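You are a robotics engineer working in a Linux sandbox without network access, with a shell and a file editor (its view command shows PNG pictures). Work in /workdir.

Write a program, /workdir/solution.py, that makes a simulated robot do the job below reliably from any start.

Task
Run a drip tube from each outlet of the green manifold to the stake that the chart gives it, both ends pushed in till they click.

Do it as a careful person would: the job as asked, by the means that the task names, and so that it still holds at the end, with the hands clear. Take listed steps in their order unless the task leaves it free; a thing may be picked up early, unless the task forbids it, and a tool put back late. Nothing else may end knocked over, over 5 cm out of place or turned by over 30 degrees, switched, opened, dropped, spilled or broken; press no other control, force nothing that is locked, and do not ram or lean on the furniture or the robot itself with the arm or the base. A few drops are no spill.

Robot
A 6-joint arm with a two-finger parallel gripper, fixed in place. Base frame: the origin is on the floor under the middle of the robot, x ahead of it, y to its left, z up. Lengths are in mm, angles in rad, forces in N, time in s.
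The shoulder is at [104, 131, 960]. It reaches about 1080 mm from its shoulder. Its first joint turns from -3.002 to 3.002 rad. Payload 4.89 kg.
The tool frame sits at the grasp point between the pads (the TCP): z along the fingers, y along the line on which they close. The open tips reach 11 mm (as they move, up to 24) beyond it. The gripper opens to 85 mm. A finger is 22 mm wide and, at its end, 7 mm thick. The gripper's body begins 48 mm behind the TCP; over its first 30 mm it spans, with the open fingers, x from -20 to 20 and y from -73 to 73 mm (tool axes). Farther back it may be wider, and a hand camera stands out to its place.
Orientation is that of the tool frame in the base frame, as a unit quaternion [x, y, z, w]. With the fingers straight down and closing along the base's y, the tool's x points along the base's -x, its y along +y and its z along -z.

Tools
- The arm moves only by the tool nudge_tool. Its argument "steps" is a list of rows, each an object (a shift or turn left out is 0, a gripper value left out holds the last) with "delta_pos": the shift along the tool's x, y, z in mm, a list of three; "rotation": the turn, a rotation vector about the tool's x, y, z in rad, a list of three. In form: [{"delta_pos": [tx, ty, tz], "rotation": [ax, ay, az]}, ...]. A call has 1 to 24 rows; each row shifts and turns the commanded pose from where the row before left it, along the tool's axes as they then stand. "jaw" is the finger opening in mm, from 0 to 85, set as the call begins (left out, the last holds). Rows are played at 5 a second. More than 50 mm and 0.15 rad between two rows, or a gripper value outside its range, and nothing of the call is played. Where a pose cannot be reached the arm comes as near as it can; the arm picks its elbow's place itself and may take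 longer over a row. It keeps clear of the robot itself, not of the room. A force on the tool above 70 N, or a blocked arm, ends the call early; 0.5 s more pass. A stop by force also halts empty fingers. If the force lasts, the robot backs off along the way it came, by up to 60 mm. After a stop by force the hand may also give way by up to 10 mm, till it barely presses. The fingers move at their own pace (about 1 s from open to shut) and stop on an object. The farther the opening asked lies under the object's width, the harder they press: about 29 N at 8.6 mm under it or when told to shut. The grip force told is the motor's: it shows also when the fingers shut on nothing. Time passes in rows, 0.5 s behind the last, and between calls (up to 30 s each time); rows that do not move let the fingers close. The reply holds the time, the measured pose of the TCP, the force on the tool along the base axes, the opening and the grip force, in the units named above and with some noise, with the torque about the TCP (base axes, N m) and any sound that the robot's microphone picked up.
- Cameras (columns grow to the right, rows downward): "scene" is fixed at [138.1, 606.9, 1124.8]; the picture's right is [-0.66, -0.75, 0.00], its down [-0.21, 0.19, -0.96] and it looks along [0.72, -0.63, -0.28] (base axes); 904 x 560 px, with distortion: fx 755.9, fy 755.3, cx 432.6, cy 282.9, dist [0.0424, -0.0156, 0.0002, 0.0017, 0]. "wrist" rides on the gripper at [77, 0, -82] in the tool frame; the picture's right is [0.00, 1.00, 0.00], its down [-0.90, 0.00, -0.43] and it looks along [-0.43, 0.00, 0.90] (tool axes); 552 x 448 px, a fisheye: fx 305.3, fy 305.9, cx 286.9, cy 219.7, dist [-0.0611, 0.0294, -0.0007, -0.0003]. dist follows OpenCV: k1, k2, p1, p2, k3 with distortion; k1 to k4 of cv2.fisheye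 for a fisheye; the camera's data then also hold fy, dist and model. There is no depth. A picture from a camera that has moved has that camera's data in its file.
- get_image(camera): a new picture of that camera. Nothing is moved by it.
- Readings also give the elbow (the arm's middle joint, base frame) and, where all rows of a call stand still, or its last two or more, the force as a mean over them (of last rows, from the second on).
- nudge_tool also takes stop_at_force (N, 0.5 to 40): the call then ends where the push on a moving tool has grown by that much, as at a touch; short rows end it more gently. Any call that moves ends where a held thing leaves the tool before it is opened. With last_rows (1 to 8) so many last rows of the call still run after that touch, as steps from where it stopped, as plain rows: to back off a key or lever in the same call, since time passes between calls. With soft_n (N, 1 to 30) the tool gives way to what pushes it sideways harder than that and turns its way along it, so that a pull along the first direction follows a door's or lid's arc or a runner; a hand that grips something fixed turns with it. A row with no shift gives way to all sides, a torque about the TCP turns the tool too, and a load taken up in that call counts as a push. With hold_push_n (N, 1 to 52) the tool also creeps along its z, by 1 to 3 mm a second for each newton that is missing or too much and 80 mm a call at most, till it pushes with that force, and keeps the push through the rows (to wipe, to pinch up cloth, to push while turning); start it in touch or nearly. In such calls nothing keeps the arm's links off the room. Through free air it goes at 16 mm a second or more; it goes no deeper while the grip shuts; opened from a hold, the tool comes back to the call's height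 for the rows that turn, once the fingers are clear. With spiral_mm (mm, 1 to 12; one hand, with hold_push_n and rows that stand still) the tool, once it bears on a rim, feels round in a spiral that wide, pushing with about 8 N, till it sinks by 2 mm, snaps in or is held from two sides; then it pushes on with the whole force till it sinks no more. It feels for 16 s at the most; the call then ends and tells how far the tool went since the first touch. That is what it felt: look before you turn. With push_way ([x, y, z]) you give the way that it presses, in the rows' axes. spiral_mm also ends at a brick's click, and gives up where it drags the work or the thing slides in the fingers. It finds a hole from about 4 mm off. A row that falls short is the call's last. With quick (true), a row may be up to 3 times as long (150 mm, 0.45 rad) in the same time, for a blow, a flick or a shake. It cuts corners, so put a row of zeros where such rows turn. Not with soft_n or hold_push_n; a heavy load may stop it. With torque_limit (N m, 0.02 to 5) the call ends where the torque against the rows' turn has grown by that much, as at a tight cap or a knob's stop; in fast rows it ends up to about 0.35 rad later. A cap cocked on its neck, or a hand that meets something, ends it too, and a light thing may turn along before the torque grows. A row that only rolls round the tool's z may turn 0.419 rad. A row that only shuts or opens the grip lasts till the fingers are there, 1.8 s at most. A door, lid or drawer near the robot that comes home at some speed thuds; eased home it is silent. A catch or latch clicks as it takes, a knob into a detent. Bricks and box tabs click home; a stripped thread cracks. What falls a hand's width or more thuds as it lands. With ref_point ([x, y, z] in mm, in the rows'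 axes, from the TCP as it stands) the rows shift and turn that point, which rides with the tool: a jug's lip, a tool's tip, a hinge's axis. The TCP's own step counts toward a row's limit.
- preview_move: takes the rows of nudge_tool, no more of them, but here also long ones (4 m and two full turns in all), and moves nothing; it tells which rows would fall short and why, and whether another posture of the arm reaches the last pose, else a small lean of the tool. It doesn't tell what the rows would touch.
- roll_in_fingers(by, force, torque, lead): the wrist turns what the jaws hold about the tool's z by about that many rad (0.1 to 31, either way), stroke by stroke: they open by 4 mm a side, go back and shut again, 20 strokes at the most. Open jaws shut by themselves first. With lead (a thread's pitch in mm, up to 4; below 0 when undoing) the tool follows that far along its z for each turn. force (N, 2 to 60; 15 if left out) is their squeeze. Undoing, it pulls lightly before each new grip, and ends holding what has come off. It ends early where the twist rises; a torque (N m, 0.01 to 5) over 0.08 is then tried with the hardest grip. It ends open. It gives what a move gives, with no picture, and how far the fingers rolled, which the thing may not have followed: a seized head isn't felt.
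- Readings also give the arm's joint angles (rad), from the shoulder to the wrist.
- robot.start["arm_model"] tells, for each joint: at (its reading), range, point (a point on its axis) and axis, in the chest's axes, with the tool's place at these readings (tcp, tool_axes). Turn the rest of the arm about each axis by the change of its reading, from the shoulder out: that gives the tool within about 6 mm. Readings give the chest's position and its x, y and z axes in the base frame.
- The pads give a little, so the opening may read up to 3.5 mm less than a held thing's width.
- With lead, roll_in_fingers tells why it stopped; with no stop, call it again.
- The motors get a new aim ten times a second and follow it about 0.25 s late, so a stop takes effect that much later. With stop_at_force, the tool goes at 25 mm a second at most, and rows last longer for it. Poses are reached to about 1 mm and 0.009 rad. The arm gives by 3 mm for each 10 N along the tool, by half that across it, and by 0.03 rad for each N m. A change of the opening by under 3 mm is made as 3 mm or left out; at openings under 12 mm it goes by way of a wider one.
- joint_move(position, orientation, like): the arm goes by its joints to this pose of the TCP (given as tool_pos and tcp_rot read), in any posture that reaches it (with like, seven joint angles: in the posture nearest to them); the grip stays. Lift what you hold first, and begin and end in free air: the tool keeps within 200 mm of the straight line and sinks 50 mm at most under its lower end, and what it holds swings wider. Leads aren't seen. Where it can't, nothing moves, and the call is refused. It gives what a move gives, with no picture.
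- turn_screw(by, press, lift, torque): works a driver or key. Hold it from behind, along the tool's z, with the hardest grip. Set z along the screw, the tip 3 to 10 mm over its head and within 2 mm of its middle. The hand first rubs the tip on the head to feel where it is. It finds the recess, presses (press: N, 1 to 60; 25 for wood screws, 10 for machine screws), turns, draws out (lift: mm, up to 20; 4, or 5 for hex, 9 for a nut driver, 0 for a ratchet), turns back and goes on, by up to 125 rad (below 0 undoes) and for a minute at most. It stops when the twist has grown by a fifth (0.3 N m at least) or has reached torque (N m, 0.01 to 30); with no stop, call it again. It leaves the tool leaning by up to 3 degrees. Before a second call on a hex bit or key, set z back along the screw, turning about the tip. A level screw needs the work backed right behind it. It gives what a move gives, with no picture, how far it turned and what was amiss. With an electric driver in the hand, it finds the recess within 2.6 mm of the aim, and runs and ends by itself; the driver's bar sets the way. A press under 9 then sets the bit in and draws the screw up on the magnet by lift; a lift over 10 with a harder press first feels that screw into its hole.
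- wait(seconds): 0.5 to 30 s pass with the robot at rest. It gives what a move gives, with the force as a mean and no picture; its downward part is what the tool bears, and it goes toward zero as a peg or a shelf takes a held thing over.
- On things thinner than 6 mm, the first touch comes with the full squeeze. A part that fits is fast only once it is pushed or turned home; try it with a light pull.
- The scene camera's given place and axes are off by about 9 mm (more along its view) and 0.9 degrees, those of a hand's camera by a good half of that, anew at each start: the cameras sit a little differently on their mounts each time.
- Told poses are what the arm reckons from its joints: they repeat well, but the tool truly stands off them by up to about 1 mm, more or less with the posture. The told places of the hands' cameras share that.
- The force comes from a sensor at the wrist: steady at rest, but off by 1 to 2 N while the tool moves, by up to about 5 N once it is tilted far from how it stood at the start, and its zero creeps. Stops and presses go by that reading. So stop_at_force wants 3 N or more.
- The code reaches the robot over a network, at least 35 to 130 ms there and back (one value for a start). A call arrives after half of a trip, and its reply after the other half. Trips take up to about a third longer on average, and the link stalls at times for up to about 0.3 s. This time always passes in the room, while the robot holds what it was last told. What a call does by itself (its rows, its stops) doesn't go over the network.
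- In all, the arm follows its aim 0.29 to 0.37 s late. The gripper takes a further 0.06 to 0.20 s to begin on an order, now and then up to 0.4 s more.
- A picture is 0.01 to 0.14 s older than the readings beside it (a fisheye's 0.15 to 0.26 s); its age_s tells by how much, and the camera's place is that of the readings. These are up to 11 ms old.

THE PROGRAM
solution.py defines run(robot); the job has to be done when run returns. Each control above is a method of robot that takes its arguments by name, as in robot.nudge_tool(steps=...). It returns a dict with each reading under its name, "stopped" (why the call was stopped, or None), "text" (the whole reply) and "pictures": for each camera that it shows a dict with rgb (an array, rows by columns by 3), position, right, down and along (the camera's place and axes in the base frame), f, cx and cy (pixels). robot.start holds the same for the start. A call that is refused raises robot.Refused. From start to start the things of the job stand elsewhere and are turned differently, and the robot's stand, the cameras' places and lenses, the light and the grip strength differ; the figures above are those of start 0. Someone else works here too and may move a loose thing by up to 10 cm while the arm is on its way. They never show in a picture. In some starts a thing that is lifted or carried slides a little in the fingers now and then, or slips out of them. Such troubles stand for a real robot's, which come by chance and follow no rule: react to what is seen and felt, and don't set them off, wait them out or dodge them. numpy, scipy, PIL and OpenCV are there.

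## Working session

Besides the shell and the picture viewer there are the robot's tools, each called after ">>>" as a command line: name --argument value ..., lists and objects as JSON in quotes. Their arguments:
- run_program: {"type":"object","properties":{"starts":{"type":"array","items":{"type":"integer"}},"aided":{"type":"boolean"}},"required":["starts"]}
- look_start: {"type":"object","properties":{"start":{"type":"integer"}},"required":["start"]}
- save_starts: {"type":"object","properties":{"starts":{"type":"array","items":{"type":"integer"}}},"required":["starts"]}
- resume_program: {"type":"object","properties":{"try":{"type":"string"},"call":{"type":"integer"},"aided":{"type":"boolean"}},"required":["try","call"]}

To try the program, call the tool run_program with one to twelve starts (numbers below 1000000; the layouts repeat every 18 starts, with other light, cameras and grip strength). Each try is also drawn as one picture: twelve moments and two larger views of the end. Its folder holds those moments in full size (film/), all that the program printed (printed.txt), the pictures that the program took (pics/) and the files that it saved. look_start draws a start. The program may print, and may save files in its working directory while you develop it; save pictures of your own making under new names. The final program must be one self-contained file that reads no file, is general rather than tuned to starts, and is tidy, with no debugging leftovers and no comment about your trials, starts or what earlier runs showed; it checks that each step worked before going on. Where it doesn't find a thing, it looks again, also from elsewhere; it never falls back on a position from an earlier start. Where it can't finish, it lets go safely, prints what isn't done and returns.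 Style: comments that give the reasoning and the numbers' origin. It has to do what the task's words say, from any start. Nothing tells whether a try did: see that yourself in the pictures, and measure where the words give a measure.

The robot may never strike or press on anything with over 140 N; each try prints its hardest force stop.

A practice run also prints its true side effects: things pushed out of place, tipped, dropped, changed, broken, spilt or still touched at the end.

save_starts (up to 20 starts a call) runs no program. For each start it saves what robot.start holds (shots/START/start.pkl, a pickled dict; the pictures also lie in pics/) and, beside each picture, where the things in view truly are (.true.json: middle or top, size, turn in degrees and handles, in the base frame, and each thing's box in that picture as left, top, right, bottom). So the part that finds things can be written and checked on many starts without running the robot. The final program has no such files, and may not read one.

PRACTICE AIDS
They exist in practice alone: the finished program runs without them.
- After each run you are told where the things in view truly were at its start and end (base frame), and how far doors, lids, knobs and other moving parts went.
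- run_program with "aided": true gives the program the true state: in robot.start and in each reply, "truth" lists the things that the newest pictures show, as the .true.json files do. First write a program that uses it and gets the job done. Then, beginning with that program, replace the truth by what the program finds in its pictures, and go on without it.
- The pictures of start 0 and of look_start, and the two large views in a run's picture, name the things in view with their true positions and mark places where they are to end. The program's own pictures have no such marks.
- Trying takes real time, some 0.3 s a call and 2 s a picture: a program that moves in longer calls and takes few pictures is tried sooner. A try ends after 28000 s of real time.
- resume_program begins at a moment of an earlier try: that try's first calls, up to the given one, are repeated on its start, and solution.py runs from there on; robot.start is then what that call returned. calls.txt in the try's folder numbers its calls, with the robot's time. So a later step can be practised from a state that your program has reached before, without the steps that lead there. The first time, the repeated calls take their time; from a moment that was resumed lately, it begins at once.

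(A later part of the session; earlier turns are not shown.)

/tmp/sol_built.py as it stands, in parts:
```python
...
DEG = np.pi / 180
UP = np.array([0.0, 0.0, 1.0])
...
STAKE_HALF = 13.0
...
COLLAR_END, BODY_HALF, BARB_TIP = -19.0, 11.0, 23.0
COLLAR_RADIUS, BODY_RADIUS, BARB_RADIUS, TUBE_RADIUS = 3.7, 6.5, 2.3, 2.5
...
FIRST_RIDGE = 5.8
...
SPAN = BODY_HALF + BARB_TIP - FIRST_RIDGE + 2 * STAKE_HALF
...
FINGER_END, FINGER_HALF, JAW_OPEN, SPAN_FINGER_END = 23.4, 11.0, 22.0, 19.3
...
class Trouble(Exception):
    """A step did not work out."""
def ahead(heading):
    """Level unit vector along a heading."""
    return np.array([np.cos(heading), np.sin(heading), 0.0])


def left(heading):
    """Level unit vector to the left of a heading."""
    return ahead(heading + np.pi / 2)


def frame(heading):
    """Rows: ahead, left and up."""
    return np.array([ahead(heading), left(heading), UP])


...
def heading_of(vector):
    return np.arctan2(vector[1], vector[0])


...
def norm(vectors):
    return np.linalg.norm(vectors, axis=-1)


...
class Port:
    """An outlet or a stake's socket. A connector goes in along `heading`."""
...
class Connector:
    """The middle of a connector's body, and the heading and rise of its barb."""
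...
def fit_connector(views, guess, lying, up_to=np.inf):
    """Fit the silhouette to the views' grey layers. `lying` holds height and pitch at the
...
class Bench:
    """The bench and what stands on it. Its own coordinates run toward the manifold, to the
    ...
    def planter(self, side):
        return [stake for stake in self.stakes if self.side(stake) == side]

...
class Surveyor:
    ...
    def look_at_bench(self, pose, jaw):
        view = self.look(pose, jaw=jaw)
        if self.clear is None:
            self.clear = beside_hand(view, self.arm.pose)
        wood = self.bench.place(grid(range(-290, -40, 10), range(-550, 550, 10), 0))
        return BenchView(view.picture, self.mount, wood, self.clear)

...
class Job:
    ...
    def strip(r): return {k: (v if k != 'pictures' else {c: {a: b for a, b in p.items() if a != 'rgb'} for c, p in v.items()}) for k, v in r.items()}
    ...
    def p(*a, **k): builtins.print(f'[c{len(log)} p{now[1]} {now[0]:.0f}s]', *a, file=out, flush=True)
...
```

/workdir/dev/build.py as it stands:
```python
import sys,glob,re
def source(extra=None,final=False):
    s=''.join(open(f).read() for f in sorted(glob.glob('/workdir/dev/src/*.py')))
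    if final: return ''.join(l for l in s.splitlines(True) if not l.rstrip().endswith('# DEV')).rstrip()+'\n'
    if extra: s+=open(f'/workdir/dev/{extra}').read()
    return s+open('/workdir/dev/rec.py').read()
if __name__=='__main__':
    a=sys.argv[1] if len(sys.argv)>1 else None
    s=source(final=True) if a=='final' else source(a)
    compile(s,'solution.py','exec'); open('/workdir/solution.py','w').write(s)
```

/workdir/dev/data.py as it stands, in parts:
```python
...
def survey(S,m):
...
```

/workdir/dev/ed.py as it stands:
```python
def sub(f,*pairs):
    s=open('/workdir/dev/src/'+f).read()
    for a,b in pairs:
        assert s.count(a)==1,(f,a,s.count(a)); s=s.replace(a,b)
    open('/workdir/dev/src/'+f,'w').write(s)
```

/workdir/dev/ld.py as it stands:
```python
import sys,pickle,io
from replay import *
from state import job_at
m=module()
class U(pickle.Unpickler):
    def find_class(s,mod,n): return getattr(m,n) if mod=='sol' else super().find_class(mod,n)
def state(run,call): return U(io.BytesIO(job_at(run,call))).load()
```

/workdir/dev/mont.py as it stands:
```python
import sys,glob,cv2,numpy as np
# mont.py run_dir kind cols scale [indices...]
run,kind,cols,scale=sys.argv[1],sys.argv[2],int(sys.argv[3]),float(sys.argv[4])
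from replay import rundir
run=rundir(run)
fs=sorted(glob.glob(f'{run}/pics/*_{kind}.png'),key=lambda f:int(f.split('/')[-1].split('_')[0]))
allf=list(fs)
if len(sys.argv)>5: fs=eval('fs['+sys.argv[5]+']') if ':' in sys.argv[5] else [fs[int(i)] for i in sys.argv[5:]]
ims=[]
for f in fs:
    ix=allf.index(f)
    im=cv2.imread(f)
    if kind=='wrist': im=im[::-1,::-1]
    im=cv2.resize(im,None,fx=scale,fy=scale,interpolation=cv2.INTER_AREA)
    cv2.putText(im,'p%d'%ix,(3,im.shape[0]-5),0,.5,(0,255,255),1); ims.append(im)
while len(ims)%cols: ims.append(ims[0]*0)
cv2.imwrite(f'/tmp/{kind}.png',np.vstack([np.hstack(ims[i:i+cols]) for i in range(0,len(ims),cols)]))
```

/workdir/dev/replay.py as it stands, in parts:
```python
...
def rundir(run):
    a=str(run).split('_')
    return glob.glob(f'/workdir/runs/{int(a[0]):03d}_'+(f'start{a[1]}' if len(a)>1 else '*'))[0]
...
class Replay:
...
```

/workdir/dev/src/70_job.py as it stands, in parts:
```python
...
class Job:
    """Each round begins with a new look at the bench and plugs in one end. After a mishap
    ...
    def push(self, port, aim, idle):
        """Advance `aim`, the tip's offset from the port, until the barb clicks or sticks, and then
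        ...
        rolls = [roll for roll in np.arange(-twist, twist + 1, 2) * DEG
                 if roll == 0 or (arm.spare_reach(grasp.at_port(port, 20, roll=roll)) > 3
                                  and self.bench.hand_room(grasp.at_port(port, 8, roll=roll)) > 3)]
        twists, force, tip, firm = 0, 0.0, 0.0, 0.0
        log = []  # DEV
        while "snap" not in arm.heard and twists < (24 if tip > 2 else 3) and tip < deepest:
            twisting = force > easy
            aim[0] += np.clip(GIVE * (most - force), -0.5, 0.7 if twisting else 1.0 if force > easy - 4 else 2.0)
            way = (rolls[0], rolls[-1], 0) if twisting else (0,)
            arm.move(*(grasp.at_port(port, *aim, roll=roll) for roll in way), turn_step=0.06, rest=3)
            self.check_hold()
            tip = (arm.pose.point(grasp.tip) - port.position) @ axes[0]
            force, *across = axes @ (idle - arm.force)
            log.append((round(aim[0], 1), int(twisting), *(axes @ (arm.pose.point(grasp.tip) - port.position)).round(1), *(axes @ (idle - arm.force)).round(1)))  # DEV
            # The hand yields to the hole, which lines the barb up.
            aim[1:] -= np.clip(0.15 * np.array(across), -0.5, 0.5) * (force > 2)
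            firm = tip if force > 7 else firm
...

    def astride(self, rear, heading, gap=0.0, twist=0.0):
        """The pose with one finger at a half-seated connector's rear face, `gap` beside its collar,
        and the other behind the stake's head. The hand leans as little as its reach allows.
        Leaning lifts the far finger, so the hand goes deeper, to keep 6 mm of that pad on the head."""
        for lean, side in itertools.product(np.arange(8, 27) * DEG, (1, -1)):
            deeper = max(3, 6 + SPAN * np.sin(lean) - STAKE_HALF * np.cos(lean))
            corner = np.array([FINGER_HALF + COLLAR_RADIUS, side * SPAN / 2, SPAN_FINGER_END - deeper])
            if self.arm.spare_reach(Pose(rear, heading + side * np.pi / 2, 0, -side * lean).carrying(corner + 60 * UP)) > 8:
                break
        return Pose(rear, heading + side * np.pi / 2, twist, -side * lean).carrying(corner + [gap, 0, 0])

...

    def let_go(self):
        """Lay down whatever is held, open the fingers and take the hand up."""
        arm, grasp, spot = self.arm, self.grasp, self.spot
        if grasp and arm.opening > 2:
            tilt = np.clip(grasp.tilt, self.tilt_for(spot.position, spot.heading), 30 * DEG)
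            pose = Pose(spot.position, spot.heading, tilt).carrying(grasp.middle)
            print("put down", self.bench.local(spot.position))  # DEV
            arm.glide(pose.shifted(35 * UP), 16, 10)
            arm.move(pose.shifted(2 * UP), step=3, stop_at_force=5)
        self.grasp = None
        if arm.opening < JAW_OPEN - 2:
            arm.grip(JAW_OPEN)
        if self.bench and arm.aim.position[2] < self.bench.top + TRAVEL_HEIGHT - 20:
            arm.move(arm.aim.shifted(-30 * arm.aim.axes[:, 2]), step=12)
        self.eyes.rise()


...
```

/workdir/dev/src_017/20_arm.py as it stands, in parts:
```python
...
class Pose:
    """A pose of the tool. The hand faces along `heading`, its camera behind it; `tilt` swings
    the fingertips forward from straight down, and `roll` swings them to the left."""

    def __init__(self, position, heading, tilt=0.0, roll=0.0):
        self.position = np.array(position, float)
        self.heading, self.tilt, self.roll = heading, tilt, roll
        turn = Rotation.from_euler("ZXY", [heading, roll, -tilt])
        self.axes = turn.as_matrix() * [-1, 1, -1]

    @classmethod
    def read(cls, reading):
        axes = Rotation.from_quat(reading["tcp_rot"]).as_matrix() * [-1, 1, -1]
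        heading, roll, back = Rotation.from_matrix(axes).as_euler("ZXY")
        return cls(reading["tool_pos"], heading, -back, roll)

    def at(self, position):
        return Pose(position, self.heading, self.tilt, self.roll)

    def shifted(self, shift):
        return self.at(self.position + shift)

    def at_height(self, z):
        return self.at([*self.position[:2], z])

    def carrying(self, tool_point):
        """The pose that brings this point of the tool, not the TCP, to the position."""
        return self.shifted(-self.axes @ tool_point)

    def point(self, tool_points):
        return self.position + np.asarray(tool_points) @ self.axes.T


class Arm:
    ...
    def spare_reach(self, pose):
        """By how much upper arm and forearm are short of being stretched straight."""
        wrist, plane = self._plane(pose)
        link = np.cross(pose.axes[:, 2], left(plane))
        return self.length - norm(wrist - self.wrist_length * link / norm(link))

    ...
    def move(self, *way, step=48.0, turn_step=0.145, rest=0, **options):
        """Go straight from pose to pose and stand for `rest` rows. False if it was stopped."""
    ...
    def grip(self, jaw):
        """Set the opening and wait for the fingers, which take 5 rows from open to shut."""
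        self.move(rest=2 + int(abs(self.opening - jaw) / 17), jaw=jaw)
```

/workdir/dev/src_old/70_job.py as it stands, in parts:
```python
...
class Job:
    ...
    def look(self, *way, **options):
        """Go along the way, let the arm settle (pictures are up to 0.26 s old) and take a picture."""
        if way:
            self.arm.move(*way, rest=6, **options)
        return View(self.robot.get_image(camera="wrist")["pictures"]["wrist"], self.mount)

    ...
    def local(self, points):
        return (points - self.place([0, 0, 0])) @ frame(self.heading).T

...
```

View /tmp/o.png

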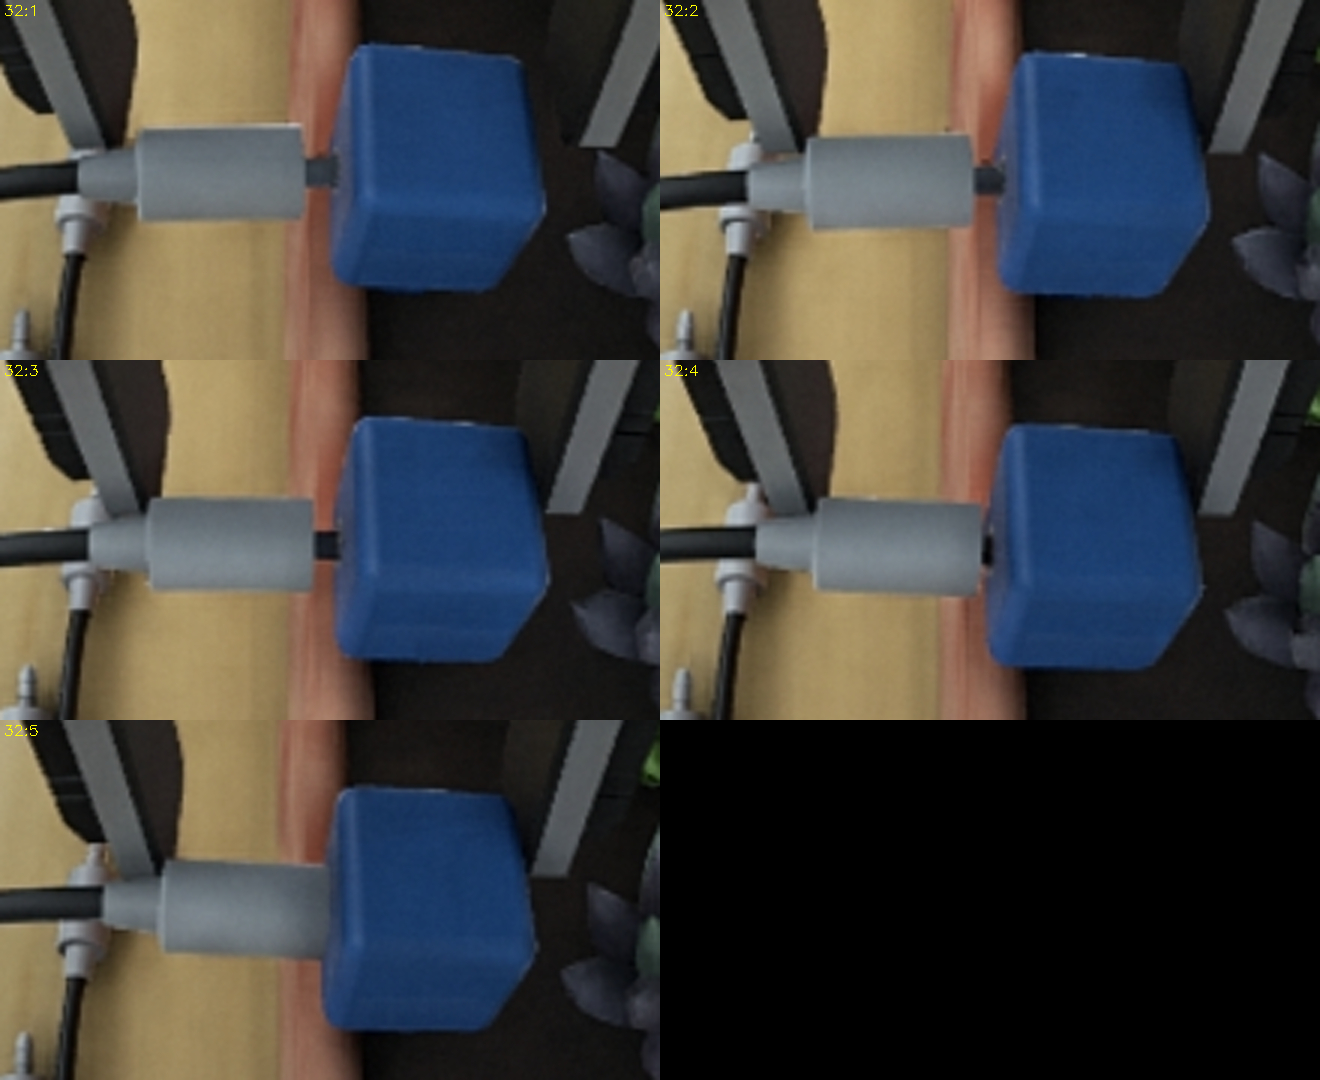

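```bash
cd /workdir/dev; python3 - <<'E'
from ed import sub
s=open('src/70_job.py').read()
a=s.index('    def astride(self'); b=s.index('    def let_go(self):')
s=s[:a]+'''    def astride(self, rear, heading):
        """The pose with one finger at a half-seated connector's rear face, 3 mm beside its collar,
        and the other behind the stake's head. The hand leans as little as its reach allows.
        Leaning lifts the far finger, so the hand goes deeper, to keep 6 mm of that pad on the head."""
        for lean, side in itertools.product(np.arange(8, 27) * DEG, (1, -1)):
            deeper = max(4, 6 + SPAN * np.sin(lean) - STAKE_HALF * np.cos(lean))
            corner = [FINGER_HALF + COLLAR_RADIUS + 3, side * SPAN / 2, SPAN_FINGER_END - deeper]
            pose = Pose(rear, heading + side * np.pi / 2, 0, -side * lean).carrying(corner)
            if self.arm.spare_reach(pose.carrying([0, 0, 60])) > 8:
                break
        return pose

    def squeeze(self, stake):
        """Press a stiff connector home between the fingers, so that the planter bears no push."""
        arm, heading = self.arm, stake.heading
        connector = Connector(stake.point(FIRST_RIDGE + 2 - BARB_TIP), heading)
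        view = self.eyes.look_at_bench(self.astride(connector.point(-BODY_HALF), heading).carrying([0, 0, 60]), SPAN + 7)
        for _ in range(2):
            connector = fit_connector([view], connector, True, 3)
        rear = connector.point(-BODY_HALF)
        print("squeeze", stake.name, frame(heading) @ (rear - stake.position), round((connector.heading - heading) / DEG, 1), round(connector.match, 2), "lean", round(arm.aim.roll / DEG))  # DEV
        if connector.match < 0.6 or norm(rear - stake.point(-2 * BODY_HALF)) > 20:
            raise Trouble("the connector was not found in its stake")
        beside = self.astride(rear, heading)
        if not arm.move(beside.carrying([0, 0, 25]), beside, step=4, rest=3, stop_at_force=4):
            raise Trouble("the hand met something on its way down")
        # The rear face stands out by only 2 mm, so the finger feels its way up to the collar.
        idle, across = arm.force, beside.axes[:, 0]
        for shift in np.arange(2.5, 7, 0.7):
            pose = beside.shifted(shift * across)
            arm.move(pose, rest=3)
            if (idle - arm.force) @ across > 2:
                break
        print("  felt", shift, frame(heading) @ (idle - arm.force))  # DEV
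        self.eyes.look()  # DEV
        # Any grip is at its hardest 16 mm under the width. A weak one needs twisting as well,
        # about the line from the rear face to where the far pad bears on the head.
        arm.heard = ""
        arm.grip(SPAN - 4)
        arm.move(rest=8, jaw=SPAN - 16)
        line = SPAN * ahead(heading) + STAKE_HALF * (UP - across / 2)
        for _ in range(8):
            print("  squeezed", arm.opening, arm.reading["grip_force"], arm.heard, frame(heading) @ (idle - arm.force))  # DEV
            self.eyes.look()  # DEV
            if "snap" in arm.heard or arm.opening < SPAN - 10:
                break
            way = [pose.turned(rear, angle * DEG * line / norm(line)) for angle in (9, 18, 9, 0, -9, -18, -9, 0)]
            arm.move(*(twisted for twisted in way if arm.spare_reach(twisted) > 3), turn_step=0.06, rest=3)
        arm.move(beside) if arm.opening < SPAN - 10 else None
        arm.grip(SPAN + 3)
        arm.move(beside)
        stake.clicked = "snap" in arm.heard
        if not stake.clicked:
            raise Trouble("the connector did not click")

'''+s[b:]
open('src/70_job.py','w').write(s)
sub('70_job.py',('way = (rolls[0], rolls[-1], 0) if twisting','way = (rolls[0], 0, rolls[-1], 0) if twisting'),
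('''        arm.move(beside) if arm.opening < SPAN - 10 else None
        arm.grip(SPAN + 3)
        arm.move(beside)
''','''        arm.move(beside, step=1, rest=2, jaw=SPAN + 3)
'''))
sub('20_arm.py',('''    @classmethod
    def read(cls, reading):
        axes = Rotation.from_quat(reading["tcp_rot"]).as_matrix() * [-1, 1, -1]
        heading, roll, back = Rotation.from_matrix(axes).as_euler("ZXY")
        return cls(reading["tool_pos"], heading, -back, roll)
''','''    @classmethod
    def of_axes(cls, position, axes):
        heading, roll, back = Rotation.from_matrix(axes * [-1, 1, -1]).as_euler("ZXY")
        return cls(position, heading, -back, roll)

    @classmethod
    def read(cls, reading):
        return cls.of_axes(reading["tool_pos"], Rotation.from_quat(reading["tcp_rot"]).as_matrix())

    def turned(self, pivot, rotation_vector):
        turn = Rotation.from_rotvec(rotation_vector).as_matrix()
        return Pose.of_axes(pivot + turn @ (self.position - pivot), turn @ self.axes)
'''))
E
cat > t_sq.py <<'E'
from ld import *
import data,json
for S in (0,3,4,5,6,7,15):
    d=data.survey(S,m); outs=[m.Port(d.middle+m.left(d.heading)*36*(2.5-k),d.heading) for k in range(6)]
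    b=m.Bench(outs); b.stakes=d.stakes; b.edge=-330
    for st in b.stakes:
        row=sorted((s.position for s in b.planter(b.side(st))),key=lambda p:b.local(p)[1]); st.heading=m.heading_of(row[-1]-row[0])-np.pi/2
    j=m.Job(Replay('17_7')); j.bench=b
    for st in (b.stakes[0],b.stakes[1],b.stakes[-1]):
        r=st.point(-27); p=j.astride(r,st.heading); line=m.SPAN*m.ahead(st.heading)+13*(m.UP-p.axes[:,0]/2)
        print(S,round(p.roll/m.DEG),[round(j.arm.spare_reach(p.turned(r,a*m.DEG*line/m.norm(line)))) for a in (-18,-9,0,9,18)],round(j.arm.spare_reach(p.carrying([0,0,30]).at_height(b.top+165))))
E
python3 t_sq.py; python3 build.py
```

```text
0 14 [-40, -15, 8, 30, 48] 8
0 8 [-28, -5, 17, 36, 52] 13
0 -8 [86, 76, 64, 48, 30] 59
3 -8 [-5, 10, 23, 35, 43] 19
3 -8 [28, 40, 50, 58, 64] 46
3 -8 [74, 57, 36, 12, -14] 31
4 14 [-40, -16, 5, 24, 40] 5
4 9 [-27, -6, 13, 30, 44] 10
4 -8 [62, 51, 36, 18, -3] 31
5 18 [-40, -19, 1, 18, 33] 2
5 13 [-30, -10, 7, 23, 36] 6
5 -8 [119, 109, 96, 80, 61] 90
6 -8 [377, 375, 370, 361, 349] 359
6 -8 [380, 373, 363, 349, 331] 352
6 -8 [123, 92, 57, 19, -20] 50
7 13 [-44, -16, 11, 35, 56] 9
7 8 [-21, 5, 29, 51, 70] 25
7 -8 [124, 112, 98, 80, 59] 93
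15 -8 [1, 20, 38, 54, 67] 33
15 -8 [41, 58, 73, 86, 97] 68
15 -8 [91, 73, 52, 27, -1] 47
```

```bash
cd /workdir/dev; python3 - <<'E'
from ed import sub
sub('70_job.py',('if self.arm.spare_reach(pose.carrying([0, 0, 60])) > 8:','if min(self.arm.spare_reach(pose.carrying([0, 0, back])) for back in (0, 60)) > 8:'))
E
python3 build.py
```

```text
(no output)
```

>>> run_program --starts '[0,4,5,13]'

```text
start 0: the program ran to its end; ended at 1347 s after 659 calls; force stops 0; side effects: none; picture: runs/033_start0/film.png
truly, at the start (base frame, mm): drip tube middle [715.0, -48.0, 739.0]; tube connector middle [726.0, 183.0, 743.0], turned 9.0 degrees; tube connector middle [700.0, -278.0, 743.0], turned -180.0 degrees; drip tube middle [694.0, 64.0, 739.0]; tube connector middle [706.0, 291.0, 743.0], turned -167.0 degrees; tube connector middle [643.0, -161.0, 743.0], turned -13.0 degrees; drip tube middle [807.0, 2.0, 743.0]; tube connector middle [787.0, 232.0, 743.0], turned -166.0 degrees; tube connector middle [836.0, -226.0, 743.0], turned -2.0 degrees; drip tube middle [880.0, 228.0, 739.0]; tube connector middle [776.0, 421.0, 743.0], turned -145.0 degrees; tube connector middle [888.0, 5.0, 743.0], turned -9.0 degrees; drip tube middle [794.0, 95.0, 739.0]; tube connector middle [768.0, 325.0, 743.0], turned 19.0 degrees; tube connector middle [801.0, -135.0, 743.0], turned 131.0 degrees; drip tube middle [849.0, 76.0, 739.0]
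truly, at the end (base frame, mm): drip tube middle [776.0, -49.0, 771.0]; tube connector middle [848.0, -167.0, 838.0], turned 81.0 degrees; tube connector middle [902.0, 61.0, 776.0], turned 79.0 degrees; drip tube middle [781.0, -127.0, 797.0]; tube connector middle [905.0, -11.0, 776.0], turned 87.0 degrees; tube connector middle [850.0, -239.0, 838.0], turned -95.0 degrees; drip tube middle [816.0, -16.0, 739.0]; tube connector middle [813.0, 214.0, 743.0], turned 170.0 degrees; tube connector middle [833.0, -245.0, 743.0], turned -5.0 degrees; drip tube middle [808.0, 229.0, 773.0]; tube connector middle [900.0, 133.0, 776.0], turned 121.0 degrees; tube connector middle [928.0, 308.0, 838.0], turned 90.0 degrees; drip tube middle [825.0, 237.0, 785.0]; tube connector middle [901.0, 97.0, 776.0], turned 107.0 degrees; tube connector middle [934.0, 379.0, 838.0], turned 93.0 degrees; drip tube middle [819.0, 183.0, 765.0]

start 4: the program ran to its end; ended at 2712 s after 1262 calls; force stops 0; side effects: none; picture: runs/033_start4/film.png
truly, at the start (base frame, mm): drip tube middle [721.0, -13.0, 738.0]; tube connector middle [688.0, 211.0, 740.0], turned -155.0 degrees; tube connector middle [673.0, -227.0, 740.0], turned -32.0 degrees; drip tube middle [707.0, 91.0, 736.0]; tube connector middle [730.0, 321.0, 740.0], turned 126.0 degrees; tube connector middle [681.0, -138.0, 740.0], turned 154.0 degrees; drip tube middle [778.0, -48.0, 737.0]; tube connector middle [754.0, 181.0, 740.0], turned 12.0 degrees; tube connector middle [783.0, -275.0, 740.0], turned -161.0 degrees; drip tube middle [905.0, 91.0, 736.0]; tube connector middle [907.0, 322.0, 740.0], turned 159.0 degrees; tube connector middle [902.0, -140.0, 740.0], turned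 5.0 degrees; drip tube middle [834.0, -32.0, 738.0]; tube connector middle [887.0, 189.0, 740.0], turned -22.0 degrees; tube connector middle [848.0, -257.0, 740.0], turned -168.0 degrees; drip tube middle [832.0, 135.0, 737.0]
truly, at the end (base frame, mm): drip tube middle [805.0, -118.0, 779.0]; tube connector middle [913.0, -14.0, 773.0], turned 55.0 degrees; tube connector middle [913.0, -223.0, 835.0], turned -93.0 degrees; drip tube middle [808.0, -50.0, 771.0]; tube connector middle [910.0, -151.0, 834.0], turned 60.0 degrees; tube connector middle [914.0, 58.0, 773.0], turned -104.0 degrees; drip tube middle [826.0, 236.0, 767.0]; tube connector middle [939.0, 312.0, 835.0], turned -83.0 degrees; tube connector middle [915.0, 130.0, 773.0], turned -93.0 degrees; drip tube middle [840.0, 259.0, 798.0]; tube connector middle [914.0, 94.0, 773.0], turned -90.0 degrees; tube connector middle [943.0, 384.0, 835.0], turned -96.0 degrees; drip tube middle [820.0, 140.0, 768.0]; tube connector middle [930.0, 240.0, 834.0], turned -53.0 degrees; tube connector middle [914.0, 22.0, 773.0], turned -109.0 degrees; drip tube middle [665.0, 359.0, 707.0]

start 5: the program ran to its end; ended at 1527 s after 682 calls; force stops 0; side effects: none; picture: runs/033_start5/film.png
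truly, at the start (base frame, mm): drip tube middle [711.0, 41.0, 743.0]; tube connector middle [745.0, 269.0, 746.0], turned 116.0 degrees; tube connector middle [651.0, -182.0, 747.0], turned 141.0 degrees; drip tube middle [841.0, 226.0, 746.0]; tube connector middle [790.0, 451.0, 747.0], turned 13.0 degrees; tube connector middle [848.0, 6.0, 747.0], turned 162.0 degrees; drip tube middle [689.0, 33.0, 746.0]; tube connector middle [761.0, 236.0, 747.0], turned -67.0 degrees; tube connector middle [677.0, -190.0, 747.0], turned -146.0 degrees; drip tube middle [782.0, 120.0, 743.0]; tube connector middle [744.0, 340.0, 746.0], turned -163.0 degrees; tube connector middle [747.0, -105.0, 747.0], turned 11.0 degrees; drip tube middle [847.0, 56.0, 746.0]; tube connector middle [925.0, 271.0, 747.0], turned -62.0 degrees; tube connector middle [821.0, -170.0, 747.0], turned 178.0 degrees; drip tube middle [840.0, 112.0, 746.0]
truly, at the end (base frame, mm): drip tube middle [769.0, -88.0, 783.0]; tube connector middle [893.0, 12.0, 780.0], turned -87.0 degrees; tube connector middle [855.0, -206.0, 842.0], turned -99.0 degrees; drip tube middle [820.0, 252.0, 780.0]; tube connector middle [906.0, 155.0, 780.0], turned -94.0 degrees; tube connector middle [950.0, 330.0, 842.0], turned -90.0 degrees; drip tube middle [774.0, -147.0, 804.0]; tube connector middle [850.0, -278.0, 842.0], turned -94.0 degrees; tube connector middle [891.0, -24.0, 780.0], turned -94.0 degrees; drip tube middle [830.0, 268.0, 790.0]; tube connector middle [903.0, 119.0, 780.0], turned 79.0 degrees; tube connector middle [948.0, 401.0, 842.0], turned 97.0 degrees; drip tube middle [822.0, 166.0, 778.0]; tube connector middle [952.0, 258.0, 842.0], turned -71.0 degrees; tube connector middle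 [897.0, 48.0, 780.0], turned 88.0 degrees; drip tube middle [779.0, -20.0, 775.0]

start 13: the program ran to its end; ended at 1549 s after 672 calls; force stops 0; side effects: none; picture: runs/033_start13/film.png
truly, at the start (base frame, mm): drip tube middle [512.0, 293.0, 739.0]; tube connector middle [317.0, 412.0, 741.0], turned -111.0 degrees; tube connector middle [674.0, 132.0, 741.0], turned 40.0 degrees; drip tube middle [394.0, 493.0, 738.0]; tube connector middle [276.0, 685.0, 741.0], turned 40.0 degrees; tube connector middle [453.0, 277.0, 741.0], turned -161.0 degrees; drip tube middle [634.0, 410.0, 738.0]; tube connector middle [496.0, 595.0, 741.0], turned 84.0 degrees; tube connector middle [771.0, 223.0, 741.0], turned 170.0 degrees; drip tube middle [438.0, 517.0, 738.0]; tube connector middle [292.0, 697.0, 741.0], turned 61.0 degrees; tube connector middle [581.0, 337.0, 741.0], turned 140.0 degrees; drip tube middle [516.0, 448.0, 738.0]; tube connector middle [374.0, 629.0, 741.0], turned -148.0 degrees; tube connector middle [664.0, 273.0, 741.0], turned 12.0 degrees; drip tube middle [515.0, 488.0, 738.0]
truly, at the end (base frame, mm): drip tube middle [582.0, 336.0, 781.0]; tube connector middle [728.0, 316.0, 836.0], turned 126.0 degrees; tube connector middle [606.0, 491.0, 774.0], turned 131.0 degrees; drip tube middle [538.0, 397.0, 773.0]; tube connector middle [685.0, 373.0, 836.0], turned 94.0 degrees; tube connector middle [558.0, 546.0, 774.0], turned -51.0 degrees; drip tube middle [636.0, 411.0, 738.0]; tube connector middle [496.0, 595.0, 741.0], turned 72.0 degrees; tube connector middle [771.0, 223.0, 741.0], turned 120.0 degrees; drip tube middle [364.0, 614.0, 795.0]; tube connector middle [341.0, 783.0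, 836.0], turned -49.0 degrees; tube connector middle [535.0, 573.0, 774.0], turned -56.0 degrees; drip tube middle [421.0, 527.0, 770.0]; tube connector middle [421.0, 664.0, 836.0], turned 113.0 degrees; tube connector middle [582.0, 519.0, 774.0], turned 176.0 degrees; drip tube middle [360.0, 593.0, 782.0]
```

```bash
cd /workdir/dev; cat > brief.py <<'E'
import sys,re
from replay import rundir
for r in sys.argv[1:]:
    print('==',r); out=[]; last={}
    for l in open(rundir(r)+'/out.txt'):
        if '] ' not in l: print(l,end=''); continue
        h,t=l.strip().split('] ',1); h=' '.join(h[1:].split()[:2]); w=t.split()[0]; t=re.sub(' +',' ',t); last[w]=t
        if w=='pushed': out.append(('o' if 'outlet' in t else 's')+re.search(r'\d',t)[0]+('' if 'snap' in t else '?'))
        elif w=='squeeze': out.append('Q'+re.search(r'\d',t)[0])
        elif w=='squeezed': out[-1]+='!' if 'snap' in t else '.'
        elif w in('Setback','Stopped:','Not','All','The','PLANTER','is_open?'):
            k=last.get('A') or last.get('B') or ''
            print(' '.join(out),'|',h,t.replace('Setback on the line from outlet','SB')[:70],'|',k[:50],'|',last.get('take','')[5:60]); out=[]
        elif w=='map': last={}
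E
python3 brief.py 33_0 33_4 33_5 33_13
```

```text
== 33_0
o4 s4 o1 s1 o2 s2 o3 s3 o5 s5 | c499 p129 SB 6: the hand met something on its way down. | A [-118. 175. 6.] [ -90. -282. 6.] 346 276 False u | 
 | c525 p137 SB 6: the tube is caught. | A [-118. 177. 6.] [ -90. -280. 6.] 594 260 False u | True 12.8 [-0.16 -0. 1.03] tilt 4 roll 0 collar -19.5
 | c544 p144 SB 6: there is no room for the hand at the connector. | A [ -92. -281. 6.] [-120. 175. 6.] 210 0 True unpa | 
 | c558 p151 SB 6: there is no room for the hand at the connector. | A [ -92. -281. 6.] [-120. 175. 6.] 460 0 True unpa | 
 | c579 p159 SB 6: the fingers did not close on the connector alone. | A [-120. 175. 6.] [ -92. -281. 6.] 570 252 False u | True 4.3 [-0.36 0. 11.54] tilt 4 roll 0 collar -17.75
 | c603 p167 SB 6: the fingers did not close on the connector alone. | A [ -93. -279. 6.] [-107. 178. 6.] 703 0 True unpa | True 4.1 [ 2.04 -0. 8.07] tilt 34 roll 20 collar -19.0
 | c616 p172 PLANTER MOVED |  | 
 | c626 p177 is_open? the stake of line 3 |  | 
 | c628 p178 is_open? the stake of line 5 |  | 
 | c640 p181 SB 6: the connector sits badly in the fingers. | A [-107. 178. 6.] [ -89. -279. 6.] 746 176 False u | True 12.5 [-1.09 -0. 5.79] tilt 4 roll 0 collar -18.25
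 | c657 p187 is_open? the stake of line 3 |  | 
 | c659 p188 is_open? the stake of line 4 |  | 
 | c659 p188 The tube has come out of the stake of line 4. |  | 
 | c659 p188 Not done: no tube has clicked into the stake of line 4, outlet 6, the  |  | 
== 33_4
 | c57 p25 SB 4: the connector sits badly in the fingers. | A [-21. 280. 6.] [ -20. -178. 6.] -140 0 True unpa | True 12.2 [-0.34 -0. 6.96] tilt 4 roll -20 collar -21.0
o4 s4? o1 s1 o2 s2? o3 s3? | c466 p115 is_open? the stake of line 4 |  | 
o5 s5 | c556 p137 is_open? the stake of line 4 |  | 
 | c570 p140 SB 6: the tube is caught. | A [-42. 328. 6.] None 141 20 False unpaired 1 | False 12.9 [-0.18 0. 0.21] tilt 24 roll 0 collar -23.5
 | c587 p146 is_open? the stake of line 2 |  | 
 | c587 p146 The tube has come out of the stake of line 2. |  | 
 | c589 p147 is_open? the stake of line 4 |  | 
 | c599 p152 SB 2: the tube's loose end is not in sight. | B None [ 22.96 139.87] | 
 | c611 p158 is_open? the stake of line 4 |  | 
 | c622 p161 SB 2: the fingers did not close on the connector alone. | B (array([-94., 255., 28.]), -34, 36) [ 4.7 37.95] | False 0.0 [ 2.12 -0. -0.3 ] tilt 23 roll 0 collar -13.0
 | c646 p169 SB 2: the fingers did not close on the connector alone. | B (array([-100., 253., 24.]), -38, 24) [ 4.49 53.5 | False 0.0 [ 0.91 -0. -0.15] tilt 23 roll 0 collar -27.2
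 | c661 p175 is_open? the stake of line 4 |  | 
 | c672 p178 SB 2: the fingers did not close on the connector alone. | B (array([-104., 254., 23.]), -39, 20) [ 5.01 55.7 | False 0.0 [ 0.64 -0. -0.17] tilt 23 roll 0 collar -25.7
 | c687 p184 is_open? the stake of line 4 |  | 
 | c711 p189 SB 2: the connector slipped out of the fingers. | B (array([-108., 259., 25.]), -40, 60) [ 4.66 57.8 | False 11.9 [ 1.29 -0. -0.35] tilt 22 roll 0 collar -25.
 | c726 p195 is_open? the stake of line 4 |  | 
s2? | c784 p207 is_open? the stake of line 4 |  | 
 | c798 p210 SB 6: the tube is caught. | A [-46. 330. 6.] None 151 28 False unpaired 2 | False 12.9 [ 0.17 -0. 0.47] tilt 14 roll 0 collar -22.2
 | c815 p216 is_open? the stake of line 4 |  | 
 | c829 p219 SB 6: the tube is caught. | A [-47. 330. 6.] None 188 64 False unpaired 2 | False 12.9 [-0.83 -0. 0.37] tilt 24 roll 0 collar -23.0
 | c846 p225 is_open? the stake of line 2 |  | 
 | c846 p225 The tube has come out of the stake of line 2. |  | 
 | c848 p226 is_open? the stake of line 4 |  | 
s2? | c913 p238 is_open? the stake of line 4 |  | 
 | c927 p241 SB 6: the tube is caught. | A [-48. 331. 6.] None 224 100 False unpaired 2 | False 12.2 [ 0.87 -0. 0.44] tilt 24 roll 0 collar -24.2
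 | c944 p247 is_open? the stake of line 2 |  | 
 | c944 p247 The tube has come out of the stake of line 2. |  | 
 | c946 p248 is_open? the stake of line 4 |  | 
 | c950 p250 SB 2: there is no room for the hand at the connector. | B (array([ 2., 294., 6.]), -37, 156) [ 5.13 16.43] | 
 | c962 p256 is_open? the stake of line 4 |  | 
 | c974 p259 SB 2: the connector sits badly in the fingers. | B (array([ 2., 294., 6.]), -38, 140) [ 4.95 16.95] | True 11.9 [ 1.29 -0. 3.06] tilt 35 roll 20 collar -26.2
 | c992 p265 is_open? the stake of line 4 |  | 
s2 | c1045 p277 is_open? the stake of line 4 |  | 
 | c1059 p280 SB 6: the tube is caught. | A [-48. 332. 6.] None 208 84 False unpaired 1 | False 12.9 [1.29 0. 0.08] tilt 25 roll 0 collar -22.75
 | c1076 p286 is_open? the stake of line 4 |  | 
 | c1090 p289 SB 6: the tube is caught. | A [-50. 331. 6.] None 185 60 False unpaired 2 | False 12.9 [0.12 0. 0.55] tilt 24 roll 0 collar -23.5
 | c1107 p295 is_open? the stake of line 4 |  | 
 | c1121 p298 SB 6: the tube is caught. | A [-53. 331. 6.] None 150 24 False unpaired 2 | False 12.9 [-0.31 -0. 0.41] tilt 24 roll 0 collar -23.7
 | c1138 p304 is_open? the stake of line 4 |  | 
 | c1152 p307 SB 6: the tube is caught. | A [-53. 331. 6.] None 131 4 False unpaired 1 | False 12.9 [0.96 0. 0.17] tilt 24 roll 0 collar -22.0
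 | c1169 p313 is_open? the stake of line 4 |  | 
 | c1183 p316 SB 6: the tube is caught. | A [-55. 330. 6.] None 140 12 False unpaired 2 | False 12.9 [0.59 0. 0.35] tilt 24 roll 0 collar -23.25
 | c1200 p322 is_open? the stake of line 4 |  | 
 | c1214 p325 SB 6: the tube is caught. | A [-57. 330. 6.] None 140 12 False unpaired 1 | False 12.9 [ 0.98 0. -0.2 ] tilt 24 roll 0 collar -23.0
 | c1231 p331 is_open? the stake of line 4 |  | 
 | c1245 p334 SB 6: the tube is caught. | A [-57. 330. 6.] None 137 8 False unpaired 2 | False 12.9 [ 0.61 -0. 0.5 ] tilt 24 roll 0 collar -23.0
 | c1262 p340 is_open? the stake of line 4 |  | 
 | c1262 p340 Not done: no tube has clicked into the stake of line 4, the stake of l |  | 
== 33_5
 | c57 p25 SB 4: the connector sits badly in the fingers. | A [ -69. -239. 6.] [ -1. 206. 6.] -116 0 True unpa | True 12.7 [-0.48 -0. 4.5 ] tilt 4 roll 15 collar -19.75
o4 s4 o1 s1 o2 s2 o3 s3 | c437 p117 SB 5: the fingers did not close on the connector alone. | A [-210. -271. 6.] [-166. 159. 6.] 161 56 False un | True 0.0 [-0.58 0. 11.49] tilt 4 roll 0 collar -19.25
 | c461 p125 SB 5: the fingers did not close on the connector alone. | A [-238. -264. 6.] [-180. 189. 6.] 195 76 False un | True 0.0 [ 0.18 0. 11.09] tilt 4 roll 0 collar -20.5
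 | c486 p133 SB 5: the connector sits badly in the fingers. | A [-179. 189. 6.] [-239. -264. 6.] 268 148 False u | True 12.7 [ 1.3 -0. 4.23] tilt 5 roll 0 collar -19.5
o5 s5 o6 s6 | c682 p180 All lines are run, and every end has clicked. |  | 
== 33_13
 | c57 p25 SB 4: the connector sits badly in the fingers. | A [-57. 228. 6.] [ -58. -224. 6.] -121 0 True unpa | True 12.4 [-0.48 0. 5.37] tilt 4 roll -20 collar -19.75
o4 s4? o1 s1 o2 s2 o3 s3? o5 s5? | c576 p137 SB 6: there is no room for the hand at the connector. | A [ -61. -363. 6.] [-25. 93. 6.] 1880 0 True unpai | 
 | c590 p144 SB 6: there is no room for the hand at the connector. | A [ -60. -363. 6.] [-25. 93. 6.] 2130 0 True unpai | 
 | c604 p151 SB 6: there is no room for the hand at the connector. | A [ -61. -363. 6.] [-25. 93. 6.] 2380 0 True unpai | 
 | c619 p158 SB 6: the connector is no longer where it was seen. | A [ -33. -226. 6.] None 2155 36 True unpaired 1 | 
 | c634 p165 SB 6: the connector is no longer where it was seen. | A [-44. 273. 119.] None 696 124 False unpaired 2 | 
 | c648 p172 SB 6: there is no room for the hand at the connector. | A [-40. 272. 115.] None 1002 196 False unpaired 2 | 
 | c662 p179 SB 6: there is no room for the hand at the connector. | A [-24. 92. 6.] [ -60. -363. 6.] 2520 640 True unp | 
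 | c672 p184 Not done: no tube has clicked into the stake of line 4, the stake of l |  | 
```

```bash
cd /workdir/dev; grep -E "\] (A|B|landing|put down|take|lift)" ../runs/033_start0/out.txt | cut -c1-150 | head -48; python3 mont.py 33_0 wrist 3 0.95 123 124 125 128 137 159
```

```text
[c45 p22 72s] A [-60. 264.   6.] [ -62. -194.    6.] 31 0 False unpaired 0
[c56 p25 103s] take True 12.8 [-0.34 -0.    0.98] tilt 4 roll 0 collar -19.75
[c60 p25 133s] lift True 12.8 [ 0.5 -1.7 -2.4] None
[c61 p25 133s] landing [-188.    311.93    6.5 ]
[c90 p32 182s] B (array([-218.,  312.,    6.]), 84, 0) [ 2.89 25.84 29.99]
[c101 p35 213s] take True 12.8 [-0.88 -0.    1.09] tilt 5 roll 0 collar -19.75
[c135 p43 268s] A [-122.  380.    6.] [-25. -35.   6.] 61 0 False unpaired 0
[c146 p46 298s] take False 12.8 [ 0.54 -0.    0.98] tilt 4 roll 0 collar -19.25
[c150 p46 326s] lift True 12.8 [ 0.5 -1.5 -2.1] None
[c151 p46 326s] landing [-188.   420.     6.5]
[c180 p53 376s] B (array([-195.,  420.,    6.]), 74, 0) [  2.1  263.77 309.45]
[c191 p56 405s] take True 12.8 [ 0.38 -0.    0.93] tilt 12 roll 0 collar -20.0
[c226 p64 464s] A [-135.  284.    6.] [-117. -172.    6.] 67 0 False unpaired 0
[c237 p67 492s] take True 12.8 [-0.72 -0.    0.96] tilt 4 roll 0 collar -18.75
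[c241 p67 521s] lift True 12.8 [-0.6 -1.7 -1.8] None
[c242 p67 521s] landing [-188.    383.96    6.5 ]
[c270 p74 569s] B (array([-182.,  384.,    6.]), 81, 0) [  2.1  129.89 616.09]
[c281 p77 598s] take True 12.8 [-0.85 -0.    1.34] tilt 22 roll 0 collar -19.75
[c313 p85 649s] A [-224. -317.    6.] [-173.  137.    6.] 112 0 False unpaired 0
[c324 p88 674s] take True 12.8 [1.1  0.   1.05] tilt 4 roll 0 collar -19.5
[c328 p88 704s] lift True 12.8 [ 0.3 -1.8 -1.9] None
[c329 p88 704s] landing [-173.   -312.13    6.5 ]
[c357 p95 752s] B (array([-195., -304.,    6.]), -77, 0) [  2.88 184.28 214.34]
[c368 p98 776s] take True 12.8 [0.22 0.   0.95] tilt 4 roll 0 collar -19.25
[c403 p106 836s] A [-214.  254.    6.] [-276. -192.    6.] 138 0 False unpaired 0
[c414 p109 860s] take True 12.8 [-0.06 -0.    1.31] tilt 4 roll 0 collar -19.0
[c418 p109 889s] lift True 12.8 [ 0.4 -1.5 -2.4] None
[c419 p109 889s] landing [-188.   -384.03    6.5 ]
[c448 p116 938s] B (array([-209., -370.,    6.]), -80, 0) [   2.9   319.12 2758.04]
[c459 p119 966s] take True 12.8 [-0.58  0.    1.05] tilt 4 roll 0 collar -19.75
[c492 p127 1018s] A [-118.  175.    6.] [ -90. -282.    6.] 346 276 False unpaired 0
[c511 p134 1054s] A [-118.  177.    6.] [ -90. -280.    6.] 594 260 False unpaired 1
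[c522 p137 1079s] take True 12.8 [-0.16 -0.    1.03] tilt 4 roll 0 collar -19.5
[c524 p137 1086s] lift False 12.8 [ 1.2  3.5 -1.5] stopped in row 12: the force on the tool changed by as much as was asked; the commanded pose now li
[c525 p137 1086s] put down [-118.13  176.54    6.5 ]
[c540 p142 1112s] A [ -92. -281.    6.] [-120.  175.    6.] 210 0 True unpaired 0
[c554 p149 1141s] A [ -92. -281.    6.] [-120.  175.    6.] 460 0 True unpaired 0
[c568 p156 1170s] A [-120.  175.    6.] [ -92. -281.    6.] 570 252 False unpaired 0
[c579 p159 1192s] take True 4.3 [-0.36  0.   11.54] tilt 4 roll 0 collar -17.75
[c592 p164 1212s] A [ -93. -279.    6.] [-107.  178.    6.] 703 0 True unpaired 0
[c603 p167 1239s] take True 4.1 [ 2.04 -0.    8.07] tilt 34 roll 20 collar -19.0
[c628 p178 1284s] A [-107.  178.    6.] [ -89. -279.    6.] 746 176 False unpaired 0
[c639 p181 1307s] take True 12.5 [-1.09 -0.    5.79] tilt 4 roll 0 collar -18.25
[c640 p181 1309s] put down [-160.    258.14    6.5 ]
```

View /tmp/wrist.png

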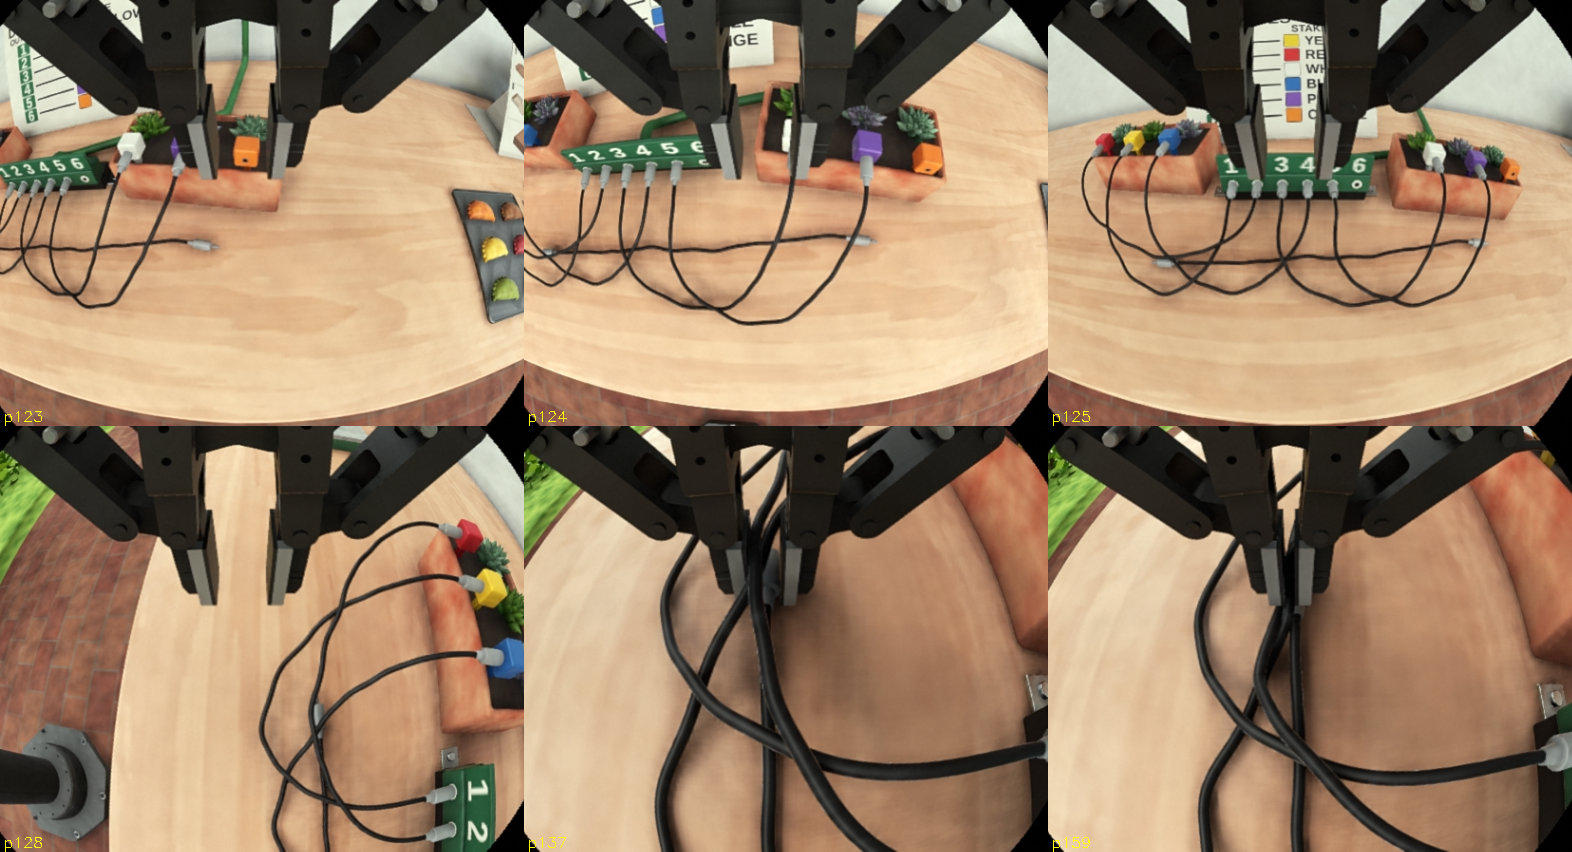

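```bash
cd /workdir/dev; grep -E "\] (A|put down|lift)" ../runs/033_start4/out.txt | cut -c1-110 | head -18; python3 mont.py 33_4 wrist 3 0.95 134 135 136 137 140 145; python3 mont.py 33_4 scene 2 0.85 4 5 6 7; python3 -c "
import cv2,numpy as np
a,b=cv2.imread('/tmp/wrist.png'),cv2.imread('/tmp/scene.png'); w=min(a.shape[1],b.shape[1]); cv2.imwrite('/tmp/o.png',np.vstack([a[:,:w],b[:,:w]]))"
```

```text
[c45 p22 76s] A [-21. 280.   6.] [ -20. -178.    6.] -140 0 True unpaired 0
[c57 p25 113s] put down [-120.    280.05    6.5 ]
[c72 p30 140s] A [ -73. -295.    6.] [-40. 147.   6.] 37 0 False unpaired 0
[c87 p33 203s] lift True 12.9 [-2.   0.6  0.7] None
[c171 p51 385s] A [-138. -315.    6.] [-170.  137.    6.] 85 0 False unpaired 1
[c186 p54 445s] lift True 12.9 [-2.2  0.7  1.1] None
[c265 p72 602s] A [-178.  406.    6.] [-56. -36.   6.] 89 0 False unpaired 0
[c280 p75 661s] lift True 12.9 [-2.   0.7  0.6] None
[c363 p93 836s] A [-240. -179.    6.] [-198.  278.    6.] 120 0 False unpaired 1
[c378 p96 892s] lift True 12.9 [-2.1  0.   0.7] None
[c466 p115 1080s] A [-200.  181.    6.] [-236. -271.    6.] 118 0 False unpaired 2
[c481 p118 1131s] lift True 12.9 [-2.6  0.5  1.1] None
[c556 p137 1272s] A [-42. 328.   6.] None 141 20 False unpaired 1
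[c569 p140 1303s] lift False 12.9 [-0.3 -2.3 -1.7] stopped in row 24: the force on the tool changed by as much
[c570 p140 1303s] put down [-41.85 328.07   6.5 ]
[c784 p207 1738s] A [-46. 330.   6.] None 151 28 False unpaired 2
[c797 p210 1765s] lift False 12.9 [-0.5  0.1 -1.1] stopped in row 12: the force on the tool changed by as much
[c798 p210 1765s] put down [-45.92 330.09   6.5 ]
```

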